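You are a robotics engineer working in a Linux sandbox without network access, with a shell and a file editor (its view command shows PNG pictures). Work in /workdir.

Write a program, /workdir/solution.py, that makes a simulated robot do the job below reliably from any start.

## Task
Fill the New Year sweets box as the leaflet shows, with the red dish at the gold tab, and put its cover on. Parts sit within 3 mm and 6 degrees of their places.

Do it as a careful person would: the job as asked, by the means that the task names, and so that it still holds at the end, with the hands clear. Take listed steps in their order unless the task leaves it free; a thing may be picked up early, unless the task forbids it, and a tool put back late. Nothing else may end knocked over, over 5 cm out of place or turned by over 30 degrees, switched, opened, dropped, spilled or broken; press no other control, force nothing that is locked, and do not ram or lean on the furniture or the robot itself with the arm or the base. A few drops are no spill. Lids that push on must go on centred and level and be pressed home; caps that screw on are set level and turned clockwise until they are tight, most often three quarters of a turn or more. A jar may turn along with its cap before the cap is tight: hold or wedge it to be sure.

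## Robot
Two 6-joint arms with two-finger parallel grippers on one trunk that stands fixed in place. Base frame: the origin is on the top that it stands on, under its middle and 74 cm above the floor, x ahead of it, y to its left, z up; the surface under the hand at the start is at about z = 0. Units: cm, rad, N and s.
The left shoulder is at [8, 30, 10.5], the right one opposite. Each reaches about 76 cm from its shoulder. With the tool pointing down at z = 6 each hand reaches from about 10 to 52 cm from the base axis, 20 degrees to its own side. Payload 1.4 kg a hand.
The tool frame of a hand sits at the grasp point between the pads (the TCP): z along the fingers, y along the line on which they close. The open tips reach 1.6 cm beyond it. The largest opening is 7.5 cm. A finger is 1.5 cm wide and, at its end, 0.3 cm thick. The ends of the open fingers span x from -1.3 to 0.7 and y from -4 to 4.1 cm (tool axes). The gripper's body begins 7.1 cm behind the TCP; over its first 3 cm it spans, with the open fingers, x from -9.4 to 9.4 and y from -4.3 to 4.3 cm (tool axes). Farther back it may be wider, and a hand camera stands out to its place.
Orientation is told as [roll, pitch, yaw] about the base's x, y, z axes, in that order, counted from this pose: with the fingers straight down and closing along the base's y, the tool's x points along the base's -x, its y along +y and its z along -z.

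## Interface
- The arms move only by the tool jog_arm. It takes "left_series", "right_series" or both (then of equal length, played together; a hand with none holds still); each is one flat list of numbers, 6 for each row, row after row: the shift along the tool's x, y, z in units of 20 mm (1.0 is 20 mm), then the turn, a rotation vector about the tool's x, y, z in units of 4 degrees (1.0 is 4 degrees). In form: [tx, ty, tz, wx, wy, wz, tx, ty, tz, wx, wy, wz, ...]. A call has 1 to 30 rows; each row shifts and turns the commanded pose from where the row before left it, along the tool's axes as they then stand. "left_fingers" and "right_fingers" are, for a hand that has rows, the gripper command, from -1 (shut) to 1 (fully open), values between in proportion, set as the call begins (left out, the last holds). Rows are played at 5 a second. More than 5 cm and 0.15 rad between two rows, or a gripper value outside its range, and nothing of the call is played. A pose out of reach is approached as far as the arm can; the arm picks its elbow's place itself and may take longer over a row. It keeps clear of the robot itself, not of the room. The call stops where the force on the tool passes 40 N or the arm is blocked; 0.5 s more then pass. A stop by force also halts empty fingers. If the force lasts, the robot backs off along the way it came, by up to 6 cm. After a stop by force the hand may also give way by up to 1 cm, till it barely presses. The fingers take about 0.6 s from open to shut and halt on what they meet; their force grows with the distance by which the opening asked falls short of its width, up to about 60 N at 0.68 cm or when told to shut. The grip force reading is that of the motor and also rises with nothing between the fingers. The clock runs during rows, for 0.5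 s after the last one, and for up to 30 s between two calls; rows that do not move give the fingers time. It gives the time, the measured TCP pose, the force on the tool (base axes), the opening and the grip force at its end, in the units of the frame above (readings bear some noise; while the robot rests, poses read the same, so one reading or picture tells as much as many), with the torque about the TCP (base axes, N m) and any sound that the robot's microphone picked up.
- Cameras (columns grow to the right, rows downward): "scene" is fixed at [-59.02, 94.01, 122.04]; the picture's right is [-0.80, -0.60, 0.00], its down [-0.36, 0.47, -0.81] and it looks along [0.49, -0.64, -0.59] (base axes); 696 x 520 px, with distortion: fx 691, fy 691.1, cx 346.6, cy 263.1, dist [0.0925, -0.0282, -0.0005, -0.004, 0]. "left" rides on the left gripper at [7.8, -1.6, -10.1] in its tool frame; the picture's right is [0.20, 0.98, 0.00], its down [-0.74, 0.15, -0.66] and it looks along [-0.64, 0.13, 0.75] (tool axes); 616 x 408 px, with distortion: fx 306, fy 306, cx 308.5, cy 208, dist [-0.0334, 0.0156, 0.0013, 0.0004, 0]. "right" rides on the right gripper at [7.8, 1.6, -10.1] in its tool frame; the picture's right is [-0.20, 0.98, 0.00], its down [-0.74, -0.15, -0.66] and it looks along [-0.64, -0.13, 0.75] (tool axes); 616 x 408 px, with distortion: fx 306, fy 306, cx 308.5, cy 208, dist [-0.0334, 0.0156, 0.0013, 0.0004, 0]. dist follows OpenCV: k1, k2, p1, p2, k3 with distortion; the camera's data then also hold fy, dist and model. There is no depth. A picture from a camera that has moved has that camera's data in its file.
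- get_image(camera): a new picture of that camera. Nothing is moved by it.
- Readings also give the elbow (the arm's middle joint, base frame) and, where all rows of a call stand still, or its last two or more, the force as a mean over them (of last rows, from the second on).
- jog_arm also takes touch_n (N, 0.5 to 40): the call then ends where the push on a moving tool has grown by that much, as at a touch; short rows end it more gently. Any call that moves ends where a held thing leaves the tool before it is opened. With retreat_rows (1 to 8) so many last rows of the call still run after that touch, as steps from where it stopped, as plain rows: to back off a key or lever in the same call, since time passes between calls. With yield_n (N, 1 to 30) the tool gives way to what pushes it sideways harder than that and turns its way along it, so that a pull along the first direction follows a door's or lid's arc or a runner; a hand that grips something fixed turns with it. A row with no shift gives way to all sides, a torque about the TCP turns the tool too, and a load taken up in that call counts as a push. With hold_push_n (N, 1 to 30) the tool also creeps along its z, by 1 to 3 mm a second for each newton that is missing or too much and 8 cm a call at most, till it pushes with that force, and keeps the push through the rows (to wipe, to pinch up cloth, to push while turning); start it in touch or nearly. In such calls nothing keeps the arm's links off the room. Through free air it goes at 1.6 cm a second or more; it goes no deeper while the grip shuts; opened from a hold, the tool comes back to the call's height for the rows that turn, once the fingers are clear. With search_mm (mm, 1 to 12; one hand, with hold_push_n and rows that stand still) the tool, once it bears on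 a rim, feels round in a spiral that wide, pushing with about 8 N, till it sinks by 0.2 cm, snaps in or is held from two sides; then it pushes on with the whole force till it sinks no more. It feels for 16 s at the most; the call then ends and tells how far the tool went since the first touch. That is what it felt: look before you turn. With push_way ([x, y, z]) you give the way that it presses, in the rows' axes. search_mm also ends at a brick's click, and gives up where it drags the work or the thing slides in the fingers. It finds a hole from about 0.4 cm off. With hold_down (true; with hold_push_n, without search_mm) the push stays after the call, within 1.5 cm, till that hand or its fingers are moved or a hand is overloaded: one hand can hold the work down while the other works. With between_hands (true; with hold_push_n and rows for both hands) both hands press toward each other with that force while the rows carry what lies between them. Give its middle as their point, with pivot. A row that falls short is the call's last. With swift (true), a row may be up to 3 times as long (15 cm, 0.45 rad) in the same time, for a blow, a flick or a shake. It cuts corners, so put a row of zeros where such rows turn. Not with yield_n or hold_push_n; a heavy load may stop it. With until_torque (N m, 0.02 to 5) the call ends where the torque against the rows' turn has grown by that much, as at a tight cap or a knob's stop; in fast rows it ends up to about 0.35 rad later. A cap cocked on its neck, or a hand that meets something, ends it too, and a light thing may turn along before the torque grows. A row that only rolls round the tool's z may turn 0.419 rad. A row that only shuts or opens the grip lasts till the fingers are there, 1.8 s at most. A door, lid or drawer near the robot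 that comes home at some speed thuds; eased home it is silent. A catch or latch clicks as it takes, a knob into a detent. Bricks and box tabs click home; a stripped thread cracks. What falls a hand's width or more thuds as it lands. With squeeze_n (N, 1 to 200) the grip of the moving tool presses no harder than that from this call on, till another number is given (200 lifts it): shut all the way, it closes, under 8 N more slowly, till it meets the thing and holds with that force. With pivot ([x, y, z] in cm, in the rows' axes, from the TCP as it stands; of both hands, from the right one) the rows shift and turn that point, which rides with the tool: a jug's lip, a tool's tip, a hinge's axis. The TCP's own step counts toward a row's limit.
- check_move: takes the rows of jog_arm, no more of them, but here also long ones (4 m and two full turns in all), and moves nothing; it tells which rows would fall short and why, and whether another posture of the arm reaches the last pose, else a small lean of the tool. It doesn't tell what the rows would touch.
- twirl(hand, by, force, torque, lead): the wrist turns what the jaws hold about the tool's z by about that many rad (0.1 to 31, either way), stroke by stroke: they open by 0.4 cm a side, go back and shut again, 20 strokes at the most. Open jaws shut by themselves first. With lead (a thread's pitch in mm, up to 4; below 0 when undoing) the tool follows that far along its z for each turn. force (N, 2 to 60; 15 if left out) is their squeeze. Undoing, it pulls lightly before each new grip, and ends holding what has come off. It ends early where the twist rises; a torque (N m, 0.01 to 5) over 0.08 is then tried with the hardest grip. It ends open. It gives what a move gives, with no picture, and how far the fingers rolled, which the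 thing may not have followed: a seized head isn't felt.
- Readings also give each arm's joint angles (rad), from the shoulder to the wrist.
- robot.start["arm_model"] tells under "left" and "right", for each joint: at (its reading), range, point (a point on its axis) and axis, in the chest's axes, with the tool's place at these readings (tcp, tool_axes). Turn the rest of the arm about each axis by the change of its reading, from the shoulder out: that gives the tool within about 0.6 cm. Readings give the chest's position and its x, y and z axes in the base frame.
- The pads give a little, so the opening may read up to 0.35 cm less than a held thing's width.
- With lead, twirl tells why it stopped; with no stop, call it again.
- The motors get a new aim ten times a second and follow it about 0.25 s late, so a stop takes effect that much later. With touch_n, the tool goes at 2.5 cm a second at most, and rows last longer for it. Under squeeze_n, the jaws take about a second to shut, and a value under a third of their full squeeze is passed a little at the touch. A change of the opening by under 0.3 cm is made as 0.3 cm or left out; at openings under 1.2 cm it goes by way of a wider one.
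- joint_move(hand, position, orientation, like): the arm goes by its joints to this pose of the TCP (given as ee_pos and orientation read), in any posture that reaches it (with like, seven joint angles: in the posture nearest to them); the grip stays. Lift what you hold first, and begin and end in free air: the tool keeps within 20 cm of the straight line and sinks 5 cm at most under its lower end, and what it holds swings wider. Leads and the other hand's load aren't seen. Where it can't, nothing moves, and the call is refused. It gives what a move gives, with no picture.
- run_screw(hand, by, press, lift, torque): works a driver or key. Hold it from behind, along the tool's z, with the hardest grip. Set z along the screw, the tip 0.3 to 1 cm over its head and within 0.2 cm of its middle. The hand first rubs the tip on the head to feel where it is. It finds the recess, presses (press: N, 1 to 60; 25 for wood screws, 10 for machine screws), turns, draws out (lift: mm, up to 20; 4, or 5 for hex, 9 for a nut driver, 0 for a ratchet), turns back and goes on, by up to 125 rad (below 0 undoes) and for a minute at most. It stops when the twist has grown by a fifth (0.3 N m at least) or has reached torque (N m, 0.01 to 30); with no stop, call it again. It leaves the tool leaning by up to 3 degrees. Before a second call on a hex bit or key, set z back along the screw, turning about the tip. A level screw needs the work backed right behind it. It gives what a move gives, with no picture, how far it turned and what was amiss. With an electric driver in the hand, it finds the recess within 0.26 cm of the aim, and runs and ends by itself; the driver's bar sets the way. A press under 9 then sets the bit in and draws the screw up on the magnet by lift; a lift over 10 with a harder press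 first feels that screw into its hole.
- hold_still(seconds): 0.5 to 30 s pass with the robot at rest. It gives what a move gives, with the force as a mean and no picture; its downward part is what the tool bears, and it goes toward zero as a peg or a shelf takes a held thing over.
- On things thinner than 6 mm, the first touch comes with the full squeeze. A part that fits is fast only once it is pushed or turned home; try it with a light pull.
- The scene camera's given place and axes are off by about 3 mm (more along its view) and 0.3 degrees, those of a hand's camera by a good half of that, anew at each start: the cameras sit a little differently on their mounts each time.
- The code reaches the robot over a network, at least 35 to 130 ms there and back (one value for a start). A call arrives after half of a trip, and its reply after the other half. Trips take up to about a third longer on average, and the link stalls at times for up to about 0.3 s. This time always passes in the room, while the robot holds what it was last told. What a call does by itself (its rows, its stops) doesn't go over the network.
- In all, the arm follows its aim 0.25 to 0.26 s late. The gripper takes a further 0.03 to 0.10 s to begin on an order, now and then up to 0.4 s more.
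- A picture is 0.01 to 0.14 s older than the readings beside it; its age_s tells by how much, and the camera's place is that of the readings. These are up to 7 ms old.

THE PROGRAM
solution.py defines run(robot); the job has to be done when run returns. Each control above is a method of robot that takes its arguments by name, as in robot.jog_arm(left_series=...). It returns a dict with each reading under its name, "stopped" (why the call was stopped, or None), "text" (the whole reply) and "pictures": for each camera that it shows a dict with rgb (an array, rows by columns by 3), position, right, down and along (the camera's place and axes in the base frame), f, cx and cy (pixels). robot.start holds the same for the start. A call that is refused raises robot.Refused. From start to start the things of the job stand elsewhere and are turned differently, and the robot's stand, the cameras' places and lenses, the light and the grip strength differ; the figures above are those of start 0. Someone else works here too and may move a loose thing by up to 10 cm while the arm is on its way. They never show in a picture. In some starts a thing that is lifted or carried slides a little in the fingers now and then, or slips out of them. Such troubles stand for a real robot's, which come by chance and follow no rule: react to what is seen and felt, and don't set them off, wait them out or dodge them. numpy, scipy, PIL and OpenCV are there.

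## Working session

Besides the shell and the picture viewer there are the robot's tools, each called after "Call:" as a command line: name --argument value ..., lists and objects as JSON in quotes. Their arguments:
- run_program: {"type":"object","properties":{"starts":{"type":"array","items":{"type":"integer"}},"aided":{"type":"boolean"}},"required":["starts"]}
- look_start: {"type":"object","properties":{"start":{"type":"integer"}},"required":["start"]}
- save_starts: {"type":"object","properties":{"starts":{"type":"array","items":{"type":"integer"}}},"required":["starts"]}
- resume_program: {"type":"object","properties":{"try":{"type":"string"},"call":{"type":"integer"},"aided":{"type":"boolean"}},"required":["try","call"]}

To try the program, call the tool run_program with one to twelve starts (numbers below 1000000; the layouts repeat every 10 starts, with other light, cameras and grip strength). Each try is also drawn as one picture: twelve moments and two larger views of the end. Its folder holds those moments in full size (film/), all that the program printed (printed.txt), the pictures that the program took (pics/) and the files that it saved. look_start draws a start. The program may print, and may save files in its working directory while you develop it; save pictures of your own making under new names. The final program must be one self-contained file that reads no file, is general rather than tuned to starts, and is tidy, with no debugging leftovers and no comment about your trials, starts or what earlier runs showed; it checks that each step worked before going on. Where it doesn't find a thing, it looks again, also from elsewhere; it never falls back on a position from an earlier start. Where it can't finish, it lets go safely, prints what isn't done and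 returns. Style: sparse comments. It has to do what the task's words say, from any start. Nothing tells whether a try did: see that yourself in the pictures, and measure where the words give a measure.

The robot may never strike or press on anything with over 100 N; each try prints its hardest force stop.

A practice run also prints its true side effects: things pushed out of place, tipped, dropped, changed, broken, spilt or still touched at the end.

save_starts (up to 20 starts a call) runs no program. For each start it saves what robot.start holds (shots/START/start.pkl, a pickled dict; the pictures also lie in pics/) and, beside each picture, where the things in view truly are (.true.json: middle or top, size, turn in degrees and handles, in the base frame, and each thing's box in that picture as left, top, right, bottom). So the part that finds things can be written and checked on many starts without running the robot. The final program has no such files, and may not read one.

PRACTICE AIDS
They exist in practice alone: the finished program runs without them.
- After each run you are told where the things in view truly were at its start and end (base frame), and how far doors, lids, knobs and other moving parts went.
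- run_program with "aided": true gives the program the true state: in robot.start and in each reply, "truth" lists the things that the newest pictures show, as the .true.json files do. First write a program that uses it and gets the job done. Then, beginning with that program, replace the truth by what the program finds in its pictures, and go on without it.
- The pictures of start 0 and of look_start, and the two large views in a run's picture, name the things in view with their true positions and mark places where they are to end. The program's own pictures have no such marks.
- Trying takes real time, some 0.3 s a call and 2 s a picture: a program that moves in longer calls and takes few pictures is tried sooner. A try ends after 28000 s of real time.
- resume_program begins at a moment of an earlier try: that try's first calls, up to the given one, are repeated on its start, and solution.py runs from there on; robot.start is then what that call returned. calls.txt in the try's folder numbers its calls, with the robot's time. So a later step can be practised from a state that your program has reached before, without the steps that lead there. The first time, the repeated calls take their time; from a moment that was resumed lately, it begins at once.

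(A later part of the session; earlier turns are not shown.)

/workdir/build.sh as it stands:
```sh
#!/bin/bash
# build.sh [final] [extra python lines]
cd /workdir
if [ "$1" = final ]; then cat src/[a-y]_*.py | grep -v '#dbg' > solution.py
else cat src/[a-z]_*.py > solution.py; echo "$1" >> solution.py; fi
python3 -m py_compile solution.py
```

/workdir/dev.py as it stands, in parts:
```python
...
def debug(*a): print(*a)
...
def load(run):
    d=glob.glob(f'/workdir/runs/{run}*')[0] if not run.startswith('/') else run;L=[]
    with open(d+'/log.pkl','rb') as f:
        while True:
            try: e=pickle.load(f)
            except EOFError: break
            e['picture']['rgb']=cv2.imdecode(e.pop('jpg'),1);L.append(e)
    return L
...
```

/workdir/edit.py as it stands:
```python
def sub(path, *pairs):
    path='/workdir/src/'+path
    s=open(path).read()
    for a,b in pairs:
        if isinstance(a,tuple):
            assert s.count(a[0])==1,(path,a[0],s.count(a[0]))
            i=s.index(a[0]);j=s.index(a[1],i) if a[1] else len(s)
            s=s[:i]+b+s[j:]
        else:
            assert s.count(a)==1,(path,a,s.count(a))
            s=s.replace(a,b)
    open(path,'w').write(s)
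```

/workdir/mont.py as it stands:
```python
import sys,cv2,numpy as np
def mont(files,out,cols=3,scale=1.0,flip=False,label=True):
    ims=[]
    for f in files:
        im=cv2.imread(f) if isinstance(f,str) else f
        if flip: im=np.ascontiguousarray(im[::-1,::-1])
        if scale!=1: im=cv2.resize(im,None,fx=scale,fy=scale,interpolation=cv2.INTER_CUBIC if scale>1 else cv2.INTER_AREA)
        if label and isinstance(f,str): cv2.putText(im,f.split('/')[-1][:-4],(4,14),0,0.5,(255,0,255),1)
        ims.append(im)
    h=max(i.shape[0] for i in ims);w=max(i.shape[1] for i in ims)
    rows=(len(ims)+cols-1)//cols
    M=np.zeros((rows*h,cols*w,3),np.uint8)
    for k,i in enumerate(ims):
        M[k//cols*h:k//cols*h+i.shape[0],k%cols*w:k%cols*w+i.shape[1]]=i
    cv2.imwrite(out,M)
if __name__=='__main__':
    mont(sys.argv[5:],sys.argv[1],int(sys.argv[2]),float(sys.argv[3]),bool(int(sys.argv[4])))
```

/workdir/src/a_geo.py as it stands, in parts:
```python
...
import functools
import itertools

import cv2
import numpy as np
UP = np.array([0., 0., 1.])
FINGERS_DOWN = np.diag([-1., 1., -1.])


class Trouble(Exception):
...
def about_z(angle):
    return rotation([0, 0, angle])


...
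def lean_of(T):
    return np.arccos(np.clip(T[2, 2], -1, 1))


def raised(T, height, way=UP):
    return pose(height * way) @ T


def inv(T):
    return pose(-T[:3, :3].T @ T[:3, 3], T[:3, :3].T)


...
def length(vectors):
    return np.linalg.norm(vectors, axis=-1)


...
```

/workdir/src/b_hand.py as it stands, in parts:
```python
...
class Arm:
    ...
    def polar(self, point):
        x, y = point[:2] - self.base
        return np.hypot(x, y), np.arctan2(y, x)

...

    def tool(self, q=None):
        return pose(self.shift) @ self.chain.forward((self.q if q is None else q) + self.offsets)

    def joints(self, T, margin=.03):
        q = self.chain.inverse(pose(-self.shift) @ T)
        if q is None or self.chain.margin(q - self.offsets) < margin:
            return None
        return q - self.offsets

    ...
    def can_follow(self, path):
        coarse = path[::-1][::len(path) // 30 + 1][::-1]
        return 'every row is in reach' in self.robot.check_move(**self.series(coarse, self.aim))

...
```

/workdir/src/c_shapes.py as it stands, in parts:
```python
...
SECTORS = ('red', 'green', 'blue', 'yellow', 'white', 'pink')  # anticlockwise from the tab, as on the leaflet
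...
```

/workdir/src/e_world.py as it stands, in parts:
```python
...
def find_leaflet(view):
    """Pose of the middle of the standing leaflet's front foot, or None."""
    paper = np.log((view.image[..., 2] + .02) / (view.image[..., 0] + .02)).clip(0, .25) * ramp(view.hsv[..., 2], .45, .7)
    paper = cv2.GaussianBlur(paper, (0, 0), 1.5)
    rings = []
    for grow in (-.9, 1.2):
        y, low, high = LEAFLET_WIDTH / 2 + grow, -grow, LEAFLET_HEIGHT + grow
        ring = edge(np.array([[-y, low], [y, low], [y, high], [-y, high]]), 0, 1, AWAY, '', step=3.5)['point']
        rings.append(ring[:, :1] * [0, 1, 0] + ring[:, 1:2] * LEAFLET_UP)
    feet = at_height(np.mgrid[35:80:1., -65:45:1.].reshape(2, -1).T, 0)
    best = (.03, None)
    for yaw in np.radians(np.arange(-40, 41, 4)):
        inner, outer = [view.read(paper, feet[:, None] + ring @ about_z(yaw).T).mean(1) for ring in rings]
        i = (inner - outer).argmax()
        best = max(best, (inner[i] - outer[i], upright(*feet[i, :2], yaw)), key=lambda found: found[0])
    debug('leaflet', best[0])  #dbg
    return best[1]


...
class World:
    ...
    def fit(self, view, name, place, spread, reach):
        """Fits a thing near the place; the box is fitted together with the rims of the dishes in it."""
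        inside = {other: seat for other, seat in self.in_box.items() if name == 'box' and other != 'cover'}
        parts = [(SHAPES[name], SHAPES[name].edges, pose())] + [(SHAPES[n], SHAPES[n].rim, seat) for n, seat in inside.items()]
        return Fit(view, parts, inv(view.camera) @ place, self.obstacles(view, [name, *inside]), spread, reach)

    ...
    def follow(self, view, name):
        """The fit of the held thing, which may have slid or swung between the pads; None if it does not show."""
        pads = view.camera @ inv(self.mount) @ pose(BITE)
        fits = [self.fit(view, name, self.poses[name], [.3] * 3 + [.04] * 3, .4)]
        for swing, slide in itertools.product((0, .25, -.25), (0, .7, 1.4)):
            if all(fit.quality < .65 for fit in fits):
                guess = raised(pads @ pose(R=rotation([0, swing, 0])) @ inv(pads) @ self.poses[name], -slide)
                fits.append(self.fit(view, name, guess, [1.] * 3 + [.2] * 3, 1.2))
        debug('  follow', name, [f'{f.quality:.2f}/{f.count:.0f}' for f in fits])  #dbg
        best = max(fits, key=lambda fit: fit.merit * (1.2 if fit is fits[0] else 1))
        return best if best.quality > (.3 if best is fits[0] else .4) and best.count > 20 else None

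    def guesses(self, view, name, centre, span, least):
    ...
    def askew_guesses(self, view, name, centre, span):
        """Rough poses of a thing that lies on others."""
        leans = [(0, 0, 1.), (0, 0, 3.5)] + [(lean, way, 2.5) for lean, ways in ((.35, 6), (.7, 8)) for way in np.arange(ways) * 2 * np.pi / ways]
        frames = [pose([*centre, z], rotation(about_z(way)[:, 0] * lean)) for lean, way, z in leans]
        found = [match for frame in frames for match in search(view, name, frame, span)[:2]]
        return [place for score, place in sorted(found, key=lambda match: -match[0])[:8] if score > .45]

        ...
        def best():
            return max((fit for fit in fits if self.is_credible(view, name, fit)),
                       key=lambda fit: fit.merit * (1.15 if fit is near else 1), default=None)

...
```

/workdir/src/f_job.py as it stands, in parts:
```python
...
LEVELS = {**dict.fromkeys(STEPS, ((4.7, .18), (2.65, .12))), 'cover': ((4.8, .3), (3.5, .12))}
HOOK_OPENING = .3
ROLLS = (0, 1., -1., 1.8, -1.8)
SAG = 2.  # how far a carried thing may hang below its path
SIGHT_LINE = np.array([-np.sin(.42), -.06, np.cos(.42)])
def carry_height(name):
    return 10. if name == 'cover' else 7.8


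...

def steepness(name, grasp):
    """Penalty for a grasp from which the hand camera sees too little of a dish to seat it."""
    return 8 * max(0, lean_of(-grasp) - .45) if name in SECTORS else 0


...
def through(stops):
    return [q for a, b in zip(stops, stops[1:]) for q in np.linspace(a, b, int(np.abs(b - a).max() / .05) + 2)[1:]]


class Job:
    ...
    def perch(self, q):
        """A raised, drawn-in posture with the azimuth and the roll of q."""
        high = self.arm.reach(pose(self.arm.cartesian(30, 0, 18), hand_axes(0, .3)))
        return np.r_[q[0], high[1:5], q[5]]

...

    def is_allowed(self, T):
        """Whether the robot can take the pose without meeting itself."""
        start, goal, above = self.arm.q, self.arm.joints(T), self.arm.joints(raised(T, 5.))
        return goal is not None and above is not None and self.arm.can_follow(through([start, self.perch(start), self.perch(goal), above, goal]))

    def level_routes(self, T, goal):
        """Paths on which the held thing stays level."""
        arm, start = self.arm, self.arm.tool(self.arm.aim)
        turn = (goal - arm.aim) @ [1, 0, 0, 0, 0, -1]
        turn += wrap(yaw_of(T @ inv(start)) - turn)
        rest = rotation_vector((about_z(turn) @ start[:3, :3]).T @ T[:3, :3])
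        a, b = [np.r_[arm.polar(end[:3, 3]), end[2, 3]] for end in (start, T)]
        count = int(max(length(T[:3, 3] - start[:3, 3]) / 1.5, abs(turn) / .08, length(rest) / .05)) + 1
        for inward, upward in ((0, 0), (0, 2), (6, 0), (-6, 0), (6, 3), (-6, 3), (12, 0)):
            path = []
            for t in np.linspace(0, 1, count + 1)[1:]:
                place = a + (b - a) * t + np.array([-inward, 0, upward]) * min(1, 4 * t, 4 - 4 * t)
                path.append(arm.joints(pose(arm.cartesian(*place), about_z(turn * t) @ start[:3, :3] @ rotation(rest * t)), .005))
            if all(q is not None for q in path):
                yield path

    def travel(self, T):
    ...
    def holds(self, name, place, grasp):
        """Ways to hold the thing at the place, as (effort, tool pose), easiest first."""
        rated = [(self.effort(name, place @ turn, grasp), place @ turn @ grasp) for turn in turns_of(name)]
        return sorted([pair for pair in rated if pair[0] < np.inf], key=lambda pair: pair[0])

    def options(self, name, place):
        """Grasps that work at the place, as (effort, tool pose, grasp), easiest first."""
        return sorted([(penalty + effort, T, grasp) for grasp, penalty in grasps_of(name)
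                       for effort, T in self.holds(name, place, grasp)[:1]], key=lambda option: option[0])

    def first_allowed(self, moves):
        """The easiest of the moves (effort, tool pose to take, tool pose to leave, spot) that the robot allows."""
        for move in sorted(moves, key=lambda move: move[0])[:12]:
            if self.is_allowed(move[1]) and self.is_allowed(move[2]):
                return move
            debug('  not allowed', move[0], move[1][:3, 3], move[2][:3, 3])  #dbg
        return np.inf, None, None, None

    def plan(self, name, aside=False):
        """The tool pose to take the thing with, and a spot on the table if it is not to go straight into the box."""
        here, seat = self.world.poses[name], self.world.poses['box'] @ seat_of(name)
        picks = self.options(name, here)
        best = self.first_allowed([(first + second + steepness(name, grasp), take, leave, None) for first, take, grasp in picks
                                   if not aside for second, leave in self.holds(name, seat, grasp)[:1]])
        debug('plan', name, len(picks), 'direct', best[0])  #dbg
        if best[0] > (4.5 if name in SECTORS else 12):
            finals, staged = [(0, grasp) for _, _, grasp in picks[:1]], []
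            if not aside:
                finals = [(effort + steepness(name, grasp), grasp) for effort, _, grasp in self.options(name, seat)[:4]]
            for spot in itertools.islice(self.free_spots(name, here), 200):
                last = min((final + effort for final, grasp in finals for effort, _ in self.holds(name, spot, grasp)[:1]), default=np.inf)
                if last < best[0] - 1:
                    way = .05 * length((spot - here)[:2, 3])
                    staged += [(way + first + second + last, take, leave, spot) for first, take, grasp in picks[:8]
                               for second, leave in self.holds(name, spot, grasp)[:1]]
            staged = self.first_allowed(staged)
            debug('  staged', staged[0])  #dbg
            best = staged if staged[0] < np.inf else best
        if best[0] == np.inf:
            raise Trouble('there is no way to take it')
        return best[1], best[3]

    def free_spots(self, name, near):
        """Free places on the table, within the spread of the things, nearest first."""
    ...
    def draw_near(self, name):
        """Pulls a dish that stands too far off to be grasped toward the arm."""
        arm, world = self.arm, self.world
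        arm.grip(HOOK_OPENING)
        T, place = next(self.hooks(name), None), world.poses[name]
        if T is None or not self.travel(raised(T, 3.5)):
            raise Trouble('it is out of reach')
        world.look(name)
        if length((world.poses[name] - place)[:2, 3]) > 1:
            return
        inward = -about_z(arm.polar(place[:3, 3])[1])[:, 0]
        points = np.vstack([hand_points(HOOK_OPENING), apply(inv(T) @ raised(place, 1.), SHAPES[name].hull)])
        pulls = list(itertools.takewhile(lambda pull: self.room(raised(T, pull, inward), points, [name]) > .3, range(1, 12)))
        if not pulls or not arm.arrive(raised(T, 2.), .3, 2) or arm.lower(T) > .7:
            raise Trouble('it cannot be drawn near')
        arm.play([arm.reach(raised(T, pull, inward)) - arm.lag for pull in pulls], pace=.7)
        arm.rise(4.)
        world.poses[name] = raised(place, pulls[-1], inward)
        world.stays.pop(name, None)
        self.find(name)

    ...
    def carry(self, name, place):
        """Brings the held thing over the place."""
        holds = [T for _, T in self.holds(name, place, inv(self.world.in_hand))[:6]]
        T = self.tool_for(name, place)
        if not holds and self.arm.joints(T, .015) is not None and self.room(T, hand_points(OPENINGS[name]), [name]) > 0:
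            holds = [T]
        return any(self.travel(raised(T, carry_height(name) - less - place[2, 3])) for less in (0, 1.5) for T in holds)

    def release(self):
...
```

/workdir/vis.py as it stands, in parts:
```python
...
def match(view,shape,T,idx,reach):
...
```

```bash
cd /workdir; sed -n '/STATE cover/,/STATE None/p' runs/025_start78/debug.txt | grep -v "arrive\|sought\|follow\|STOP\|seated" | cut -c1-170 | head -32; python3 - <<'E'
from dev import *
L=load('025_start78')
for i,e in enumerate(L):
    if e.get('held')=='cover' and i%6==0:
        T=e['camera']@inv(e['mount']);print(i,T[:3,3],'z axis',T[:3,2],'y',T[:3,1],e['q'])
L=load('024_start78')
e=L[-2];T=e['camera']@inv(e['mount']);print(T[:3,3],'z axis',T[:3,2],'y',T[:3,1],e['q'])
E
grep -B12 -A3 "TROUBLE" runs/025_start82/debug.txt | cut -c1-170;  grep -B8 -A8 "TROUBLE" runs/025_start86/debug.txt | cut -c1-170
```

```text
STATE cover clock 405.7 pictures 85
LOOK 87 t 407.6 tcp [ 24.11 -24.94  15.78] box:0.86/574 red:0.82/124 green:0.99/50 blue:0.98/36 yellow:0.94/111 white:0.89/102 pink:0.80/88 purple:0.95/119 cover:0.94/82
inspected set()
plan cover 3 direct 3.07
LOOK 88 t 415.0 tcp [40.59 14.37 12.79] cover:0.61/85
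pick cover [ 0.29  0.1   0.55 -0.   -0.02  0.  ] grasp [-0.69  0.    8.08] 43.0 lean 0.97
  lower 1.03 [ 0.33  0.33 -0.15] [1.8, 0.7, -0.6] 4.98
  lower 0.0 [0.56 0.38 2.08] [1.6, 0.6, 0.4] 4.98
gripped 2.52 56.1 [1.4, 2.0, 0.1] [ 1.06 -0.12  2.18]
LOOK 89 t 425.5 tcp [40.46 14.02 16.68] cover:0.82/98
in hand [-7.27  1.59  3.99] [ 1.27 -0.28 -0.  ] 2.52
LOOK 90 t 433.9 tcp [ 25.   -25.06  17.16] cover:0.69/82 box:0.81/259
LOOK 91 t 438.4 tcp [ 25.26 -24.92  12.62] cover:0.72/87 box:0.79/355
insert 4.8 0 [-1.01 -0.19 36.08] [-0.03 -0.08  0.  ] 2.52
  lower 0.62 [-0.75 -0.16 -1.68] [0.3, 0.4, -2.8] 2.52
  lower 0.0 [0.53 0.13 0.67] [0.6, 1.0, -1.4] 2.52
LOOK 92 t 441.0 tcp [ 25.35 -24.89  11.5 ] cover:0.60/63 box:0.78/373
insert 3.5 0 [ 0.8  -0.4  24.64] [-0.08 -0.52 -0.  ] 2.52
  lower 1.93 [2.86 0.54 4.88] [0.3, 1.1, -1.2] 2.52
  lower 1.29 [5.91 0.92 6.65] [1.7, 1.1, 0.2] 2.52
  lower 0.64 [7.15 2.31 8.11] [3.8, 0.9, -0.6] 2.51
  lower 0.0 [ 7.05  2.62 14.44] [2.1, 1.6, 1.5] 2.51
LOOK 93 t 445.9 tcp [ 25.99 -24.64  10.34] cover:0.70/57 box:0.73/359
bottom [ 7.33 -1.31 12.43] [-0.28  2.04  0.  ]
LOOK 94 t 448.7 tcp [ 25.67 -24.72  11.98] cover:0.61/74 box:0.76/337
insert 3.5 0 [ 5.29 -1.14 29.05] [-0.21  0.36 -0.  ] 2.51
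LOOK 95 t 449.8 tcp [ 25.68 -24.72  11.96] cover:0.71/83 box:0.75/334
insert 3.5 1 [ 0.66 -0.94 30.46] [-0.66  0.33 -0.  ] 2.51
  lower 2.35 [3.   2.11 7.39] [2.8, 0.4, 0.2] 2.51
  lower 1.56 [ 3.1   2.11 15.11] [3.1, -0.1, 1.1] 2.51
LOOK 96 t 452.0 tcp [ 25.82 -24.56  11.88] cover:0.77/90 box:0.73/316
bottom [ 5.23  0.79 29.43] [-0.27 -0.71 -0.  ]
90 [ 25.   -25.06  17.16] z axis [ 0.6   0.23 -0.77] y [-0.38  0.93 -0.02] [ 0.28 -0.69  2.2   0.96  1.53 -0.11]
96 [ 25.82 -24.56  11.88] z axis [ 0.69  0.26 -0.67] y [-0.37  0.93 -0.02] [ 0.29 -0.84  2.52  0.66  1.53 -0.1 ]
102 [ 25.79 -24.56  12.02] z axis [ 0.7   0.26 -0.67] y [-0.37  0.93 -0.02] [ 0.29 -0.85  2.52  0.66  1.53 -0.1 ]
108 [ 25.77 -24.53  12.02] z axis [ 0.7   0.26 -0.67] y [-0.37  0.93 -0.03] [ 0.3  -0.85  2.52  0.66  1.54 -0.09]
114 [ 25.81 -24.65  12.07] z axis [ 0.7   0.26 -0.67] y [-0.37  0.93 -0.02] [ 0.29 -0.85  2.51  0.66  1.53 -0.09]
120 [ 25.65 -24.7   12.39] z axis [ 0.69  0.27 -0.67] y [-0.37  0.93 -0.01] [ 0.28 -0.85  2.5   0.68  1.52 -0.09]
126 [32.83  6.11 18.38] z axis [ 0.23  0.4  -0.89] y [-0.86  0.51  0.01] [ 0.92  0.57  0.88  1.24  1.52 -0.11]
138 [ 24.75 -25.12  12.99] z axis [ 0.32  0.11 -0.94] y [-0.32  0.95 -0.  ] [ 0.31 -0.39  2.11  1.1   1.58 -0.04]
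[ 24.28 -24.5    9.11] z axis [ 0.68 -0.11 -0.72] y [0.16 0.99 0.01] [ 0.63 -0.72  2.53  0.76  2.09  0.62]
bottom [-0.01 -0.61  0.33] [ 0.22 -0.07  0.1 ]
  as seated white 0.85/110 0.85/110
seated? white [ 1.36 -0.42 -0.03] [-0.05  0.   -0.29]
LOOK 53 t 292.5 tcp [ 29.05 -19.37   8.21] box:0.70/233 white:0.85/110 purple:0.79/114
STATE yellow clock 292.5 pictures 53
plan yellow 5 direct inf
  staged 7.79
LOOK 54 t 299.4 tcp [ 52.27 -70.68   8.  ] yellow:0.93/114
pick yellow [-0.12  0.    0.14 -0.01 -0.   -0.  ] grasp [-3.6   0.45  3.37] 50.0 lean 0.55
  arrive [-0.04  2.33 -0.55] [ 1.62 -0.4  10.71 -6.53  3.12  4.34]
  arrive [-0.69 -0.43  0.61] [  0.66  -5.55  20.37 -14.83   2.95   5.17]
  lower 1.23 [-0.11 -0.45  8.39] [-0.2, 0.3, 0.8] 1.96
TROUBLE yellow the fingers did not get down to it
LOOK 55 t 308.8 tcp [ 44.13 -60.57  17.5 ] yellow:0.73/118
  as seated red 0.87/47 0.87/47
  as seated green 0.89/100 0.89/100
  arrive [-0.06 -1.06  1.34] [ 4.12 -9.58 -4.68  0.22  9.76  5.04]
  lower 1.27 [-0.03  0.63 -0.58] [0.5, -0.5, 1.0] 1.96
  lower 0.0 [-0.    1.1   0.23] [0.6, 0.8, -0.1] 1.96
gripped 0.25 59.7 [0.0, 0.6, 3.5] [-0.2   0.3  -0.09]
  follow white ['0.35/49', '0.37/51', '0.39/53', '0.39/54', '0.37/51', '0.38/51', '0.31/43', '0.38/53', '0.39/55', '0.30/43']
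LOOK 44 t 250.8 tcp [  6.01 -57.66  10.19] 
  follow white ['0.33/46', '0.39/53', '0.38/53', '0.39/54', '0.37/51', '0.39/53', '0.27/39', '0.36/51', '0.38/53', '0.37/53']
LOOK 45 t 250.8 tcp [  6.01 -57.66  10.19] 
TROUBLE white it does not show in the hand
  follow white ['0.39/53', '0.39/55', '0.40/56', '0.41/57', '0.38/52', '0.39/54', '0.51/70', '0.29/44', '0.40/56', '0.40/57']
LOOK 46 t 254.4 tcp [  4.92 -57.31  10.45] white:0.51/70
  arrive [-1.93  2.63 -1.17] [ 1.58 -6.67 -4.09  7.2  16.89  6.51]
  lower 0.79 [-2.01  0.28  1.48] [0.4, 0.9, 1.7] 0.25
  lower 0.0 [-1.62  0.09  8.09] [0.3, 1.7, 7.3] 0.25
LOOK 47 t 263.6 tcp [  4.92 -57.66   8.44] white:0.76/115
  as seated red 0.86/57 0.86/57
  as seated green 0.90/104 0.87/103
```

```bash
cd /workdir; python3 show.py 025_start86 43 44 46 47
```

```text
(no output)
```

View /tmp/a.png

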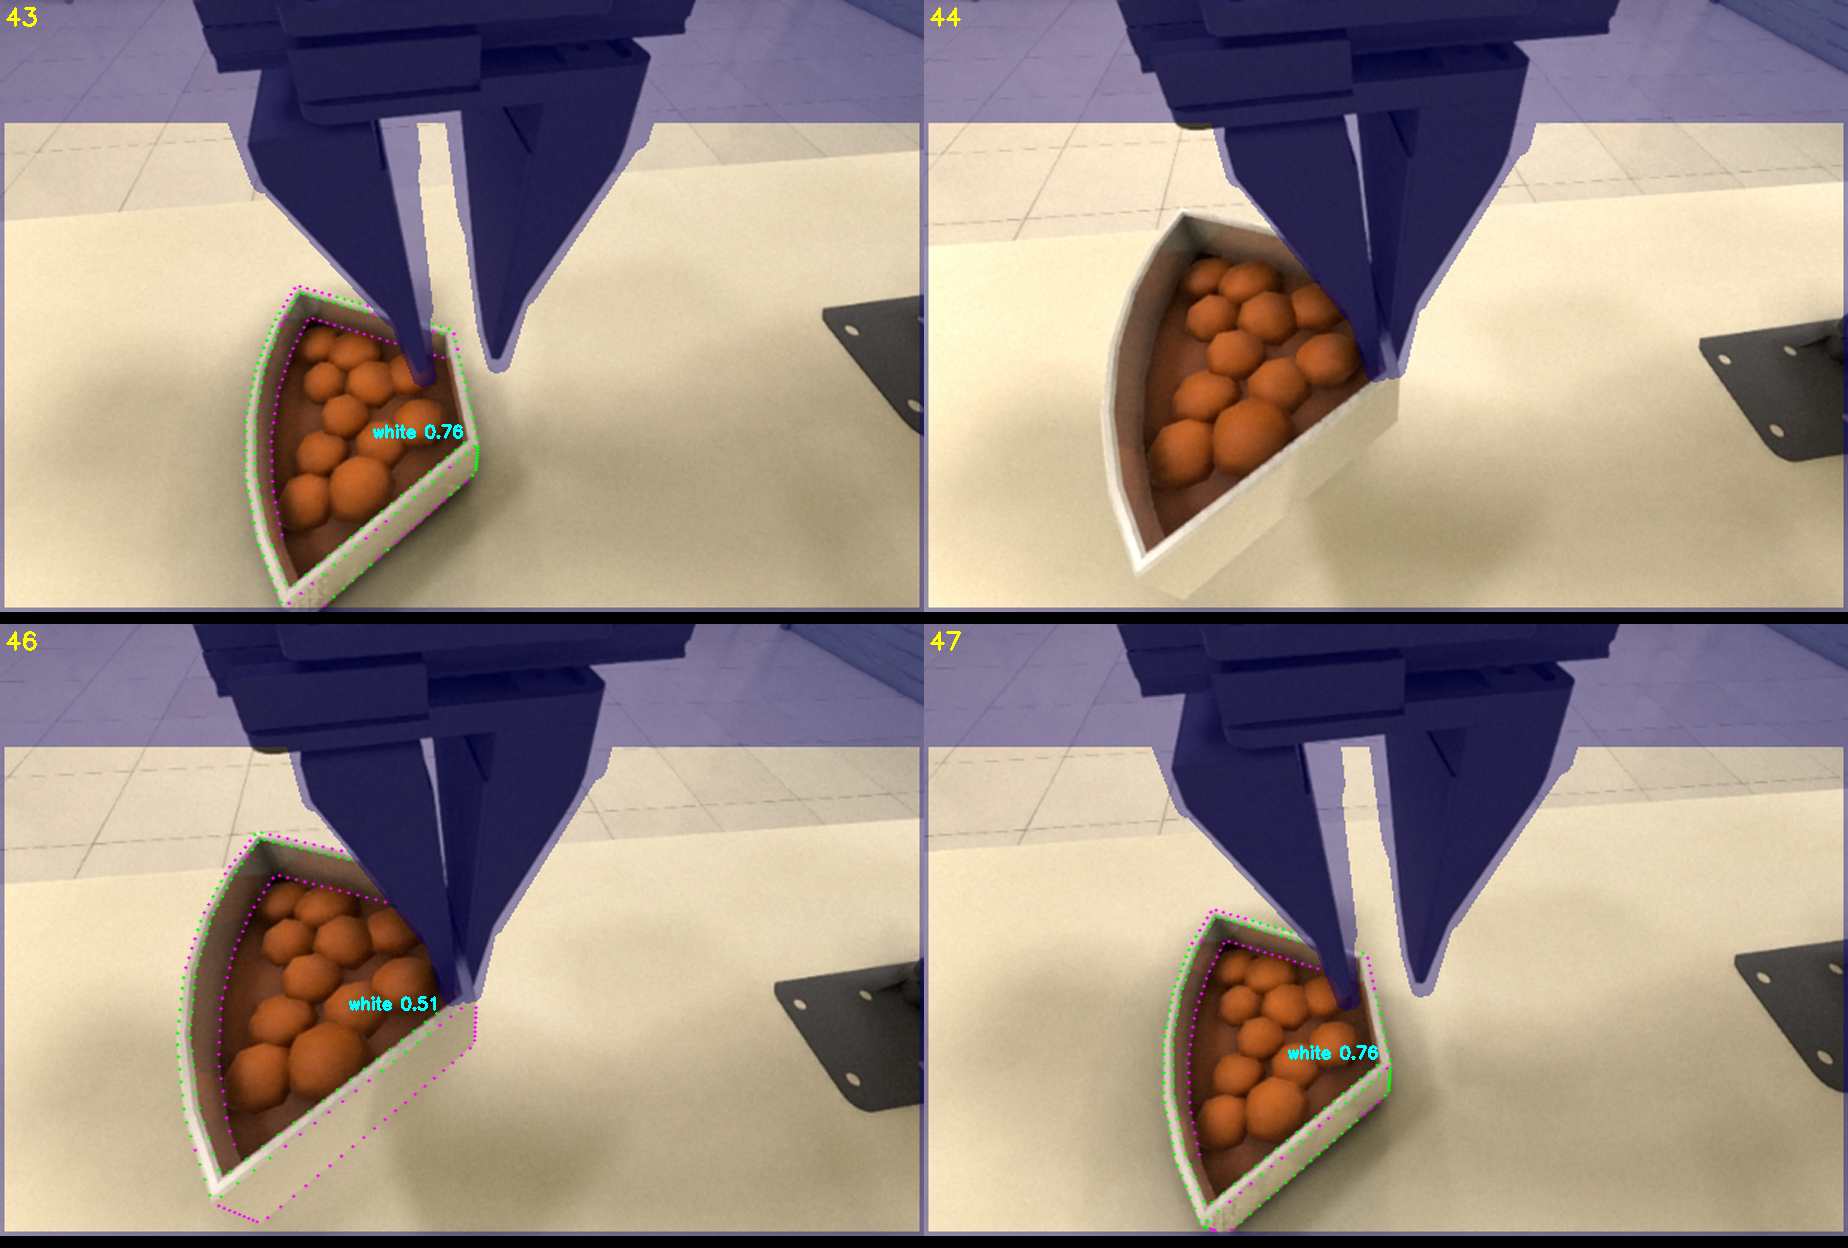

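```bash
cd /workdir; for n in purple cover; do grep -h "^plan $n\|^pick $n" runs/02[45]*/debug.txt | awk '/^plan/{e=$5} /^pick/{printf "%s/%s ", e, $(NF-2)}'; echo; done
```

```text
1.47/20.0 1.54/20.0 1.5/20.0 1.46/20.0 1.72/20.0 1.51/20.0 1.59/20.0 1.48/20.0 1.53/20.0 1.54/20.0 1.53/20.0 1.56/20.0 1.51/20.0 1.47/20.0 1.47/20.0 1.73/20.0 1.52/20.0 1.59/20.0 1.47/20.0 1.55/20.0 
1.73/28.0 3.02/43.0 2.01/36.0 1.71/28.0 3.38/43.0 1.92/28.0 1.96/36.0 1.98/36.0 1.96/36.0 2.01/36.0 2.38/43.0 1.88/28.0 3.08/43.0 3.07/43.0 2.02/28.0 1.85/20.0 2.02/36.0 1.77/10.0 1.72/28.0 1.6/10.0 2.84/50.0 1.9/20.0 1.94/28.0 1.78/10.0 2.02/36.0 1.78/20.0 1.96/36.0 1.7/10.0 2.32/43.0 1.74/10.0 
```

```bash
cd /workdir; python3 - <<'E'
from edit import sub
sub('e_world.py',
("""        best = max(fits, key=lambda fit: fit.merit * (1.2 if fit is fits[0] else 1))
        return best if best.quality > (.3 if best is fits[0] else .4) and best.count > 20 else None
""","""        return max((fit for fit in fits if fit.quality > (.3 if fit is fits[0] else .4) and fit.count > 20),
                   key=lambda fit: fit.merit * (1.2 if fit is fits[0] else 1), default=None)
"""))
sub('f_job.py',
('''def steepness(name, grasp):
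    """Penalty for a grasp from which the hand camera sees too little of a dish to seat it."""
    return 8 * max(0, lean_of(-grasp) - .45) if name in SECTORS else 0
''','''def slant(grasp):
    """Penalty for a grasp from which the hand camera sees too little of a part to seat it."""
    return 8 * max(0, lean_of(-grasp) - .45)
'''),
("first + second + steepness(name, grasp)","first + second + slant(grasp)"),
("effort + steepness(name, grasp)","effort + slant(grasp)"),
("(4.5 if name in SECTORS else 12)","4.5"),
(("    def is_allowed(self, T):","    def level_routes("),
'''    def is_allowed(self, T, margin=0.):
        """Whether the robot can take the pose, and come nearer to its foot by the margin, without meeting itself."""
        arm = self.arm
        stops = [arm.joints(end) for end in (raised(T, 5.), T, raised(T, margin, arm.inward(T) - UP / 2))]
        return all(q is not None for q in stops) and arm.can_follow(through([arm.q, self.perch(arm.q), self.perch(stops[1]), *stops]))

'''),
("""        for move in sorted(moves, key=lambda move: move[0])[:12]:
            if self.is_allowed(move[1]) and self.is_allowed(move[2]):
                return move
            debug('  not allowed', move[0], move[1][:3, 3], move[2][:3, 3])  #dbg
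""","""        easiest = sorted(moves, key=lambda move: move[0])[:12]
        for (margin, penalty), (effort, take, leave, spot) in itertools.product(((.7, 0), (0, 5)), easiest):
            if self.is_allowed(take) and self.is_allowed(leave, margin):
                return effort + penalty, take, leave, spot
            debug('  not allowed', margin, effort, take[:3, 3], leave[:3, 3])  #dbg
"""),
("""        inward = -about_z(arm.polar(place[:3, 3])[1])[:, 0]
""","""        inward = arm.inward(place)
"""),
("""        return any(self.travel(raised(T, carry_height(name) - less - place[2, 3])) for less in (0, 1.5) for T in holds)
""","""        return any(self.is_allowed(T, margin) and self.travel(raised(T, carry_height(name) - less - place[2, 3]))
                   for less, margin in ((0, .7), (0, 0), (1.5, 0)) for T in holds)
"""))
sub('b_hand.py',
("""    def tool(self, q=None):
""","""    def inward(self, T):
        return -about_z(self.polar(T[:3, 3])[1])[:, 0]

    def tool(self, q=None):
"""))
E
./build.sh; cat t20.py | head -50
```

```text
"""offline planning on random layouts"""
from dev import *
import dev,multiprocessing as mp
dev.debug=lambda *a:None
run='020_start41';E0=[e for e in load(run) if e.get("held")=="red"][0]
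NOM={'red':(29,-64),'green':(45,-47),'blue':(18,-46),'yellow':(45,-63),'white':(12,-62),'pink':(31,-46),'purple':(49,-13),'cover':(37,12)}
def trial(seed):
    rng=np.random.default_rng(seed);j=job_of(run,E0);w=j.world;w.held=None;w.in_box={};w.handled=set()
    j.arm.offsets=rng.normal(0,.035,6);j.arm.shift=np.r_[rng.normal(0,.5,2),0]
    w.leaflet=upright(57,rng.uniform(-29,-19),rng.normal(0,.02))
    w.poses={'box':upright(rng.uniform(25.5,32),rng.uniform(-26,-19),rng.integers(4)*np.pi/2+rng.normal(0,.08))}
    for n in rng.permutation(STEPS):
        for k in range(3000):
            s=(4 if n in('cover','purple') else 6)*(1+k/1000)
            P=upright(*(NOM[n]+rng.normal(0,s,2)),rng.uniform(0,6.3));r=j.arm.polar(P[:3,3])[0]
            H=apply(raised(P,1.5),SHAPES[n].hull[SHAPES[n].hull[:,2]==0])
            if w.clearance(H)>.8 and 15<r<69 and (n!='cover' or r<64) and all(SHAPES[n].clearance(apply(inv(P)@raised(T,1.),SHAPES[o].hull[SHAPES[o].hull[:,2]==0]))>.5 for o,T in w.poses.items()): break
        w.poses[str(n)]=P
    w.stays={n:Stay(T) for n,T in w.poses.items()};w.history=list(w.stays.values());out=[];bad=False
    for name in STEPS:
        s=name[:3]
        for k in range(4):
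            P=w.poses[name];r,az=j.arm.polar(P[:3,3])
            if name!='cover' and not j.options(name,P):
                if next(j.hooks(name),None) is None or r<40: s+=f' NOHOOK r{r:.0f} az{az:.1f}';bad=True;break
                w.poses[name]=raised(P,6,-about_z(az)[:,0]);s+=' H';continue
            try: T,spot=j.plan(name)
            except Trouble: s+=f' FAIL r{r:.0f} az{az:.1f} box{j.arm.polar(w.poses["box"][:3,3])[0]:.0f} seat{len(j.options(name,w.poses["box"]@seat_of(name)))}';bad=True;break
            s+=f' {np.degrees(lean_of(-T)):.0f}'
            if spot is None: break
            s+='S';w.poses[name]=spot
        else: s+=' LOOP';bad=True
        w.poses[name]=w.poses['box']@seat_of(name);out.append(s)
    return bad,f"{seed} "+' | '.join(out)
if __name__=='__main__':
    cv2.setNumThreads(1)
    R=mp.Pool().map(trial,range(int(sys.argv[1]),int(sys.argv[2])))
    for b,s in R:
        if b or len(R)<20: print(s)
    print(sum(b for b,s in R),len(R),'hooks',sum(' H' in s for b,s in R),'double staging',sum('S' in t[t.find('S')+1:] for b,s in R for t in s.split('|') if 'S' in t))
```

```bash
cd /workdir; python3 - <<'E'
from edit import sub
sub('f_job.py',
(("    def first_allowed(self, moves):","    def plan("),
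'''    def crowding(self, T):
        """Penalty for a pose at which the arm comes near the robot's body; inf if it would meet it."""
        return 0 if self.is_allowed(T, BODY_MARGIN) else 5 if self.is_allowed(T) else np.inf

    def easiest(self, moves):
        """The easiest of the moves (effort, tool pose to take, tool pose to leave, spot) that the robot allows."""
        best = np.inf, None, None, None
        for effort, take, leave, spot in sorted(moves, key=first)[:12]:
            if effort < best[0] and self.is_allowed(take):
                best = min(best, (effort + self.crowding(leave), take, leave, spot), key=first)
                if best[0] != effort: debug('  not allowed', effort, take[:3, 3], leave[:3, 3])  #dbg
        return best

'''),
(("        best = self.first_allowed([(first","        if best[0] == np.inf:"),
'''        best = self.easiest([(taking + leaving + slant(grasp), take, leave, None) for taking, take, grasp in picks
                             if not aside for leaving, leave in self.holds(name, seat, grasp)[:1]])
        debug('plan', name, len(picks), 'direct', best[0])  #dbg
        if best[0] > 4.5:
            finals, staged = [(0, grasp) for _, _, grasp in picks[:1]], []
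            if not aside:
                finals = [(effort + slant(grasp) + self.crowding(T), grasp) for effort, T, grasp in self.options(name, seat)[:6]]
                finals = sorted(finals, key=first)[:4]
            for spot in itertools.islice(self.free_spots(name, here), 200):
                last = min((final + effort for final, grasp in finals for effort, _ in self.holds(name, spot, grasp)[:1]), default=np.inf)
                if last < best[0] - 1:
                    way = .05 * length((spot - here)[:2, 3])
                    staged += [(way + taking + leaving + last, take, leave, spot) for taking, take, grasp in picks[:8]
                               for leaving, leave in self.holds(name, spot, grasp)[:1]]
            staged = self.easiest(staged)
            debug('  staged', staged[0])  #dbg
            best = staged if staged[0] < np.inf else best
'''),
("((0, .7), (0, 0), (1.5, 0))","((0, BODY_MARGIN), (0, 0), (1.5, 0))"),
("HOOK_OPENING = .3\n","HOOK_OPENING = .3\nBODY_MARGIN = .7\n"),
("key=lambda pair: pair[0])","key=first)"),
("key=lambda option: option[0])","key=first)"))
sub('a_geo.py',("import itertools\n","import itertools\nimport operator\n"),
("FINGERS_DOWN = np.diag([-1., 1., -1.])\n","FINGERS_DOWN = np.diag([-1., 1., -1.])\nfirst = operator.itemgetter(0)\n"))
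E
grep -n "first" src/*.py
```

```text
src/a_geo.py:12:first = operator.itemgetter(0)
src/b_hand.py:88:        for first in range(0, len(rows), 30):
src/b_hand.py:89:            part = rows[first:first + 30]
src/d_vision.py:159:        first = max(min(reach * pixels_per_cm, 24), 3)
src/d_vision.py:160:        for span in [*np.geomspace(first, 2, round(2.6 * np.log(first / 2)) + 1), 2]:
src/d_vision.py:210:    """Template search for a thing that stands on the frame's plane. Returns (score, pose), best first."""
src/f_job.py:231:        """Ways to hold the thing at the place, as (effort, tool pose), easiest first."""
src/f_job.py:233:        return sorted([pair for pair in rated if pair[0] < np.inf], key=first)
src/f_job.py:236:        """Grasps that work at the place, as (effort, tool pose, grasp), easiest first."""
src/f_job.py:238:                       for effort, T in self.holds(name, place, grasp)[:1]], key=first)
src/f_job.py:247:        for effort, take, leave, spot in sorted(moves, key=first)[:12]:
src/f_job.py:249:                best = min(best, (effort + self.crowding(leave), take, leave, spot), key=first)
src/f_job.py:264:                finals = sorted(finals, key=first)[:4]
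src/f_job.py:279:        """Free places on the table, within the spread of the things, nearest first."""
src/f_job.py:498:        """One attempt to bring the part nearer to its seat. What lies loose on the box is dealt with first."""
```

```bash
cd /workdir; sed -i 's/key=first/key=rating/g' src/f_job.py; sed -i 's/^first = operator.itemgetter(0)/rating = operator.itemgetter(0)/' src/a_geo.py; python3 - <<'E'
from edit import sub
sub('e_world.py',("key=lambda found: found[0])","key=rating)"),("sorted(found, key=lambda match: -match[0])","sorted(found, key=rating, reverse=True)"))
E
./build.sh; time python3 t20.py 0 60
```

```text
0 60 hooks 1 double staging 0
real	2m52.399s
user	5m30.585s
sys	0m0.132s
```

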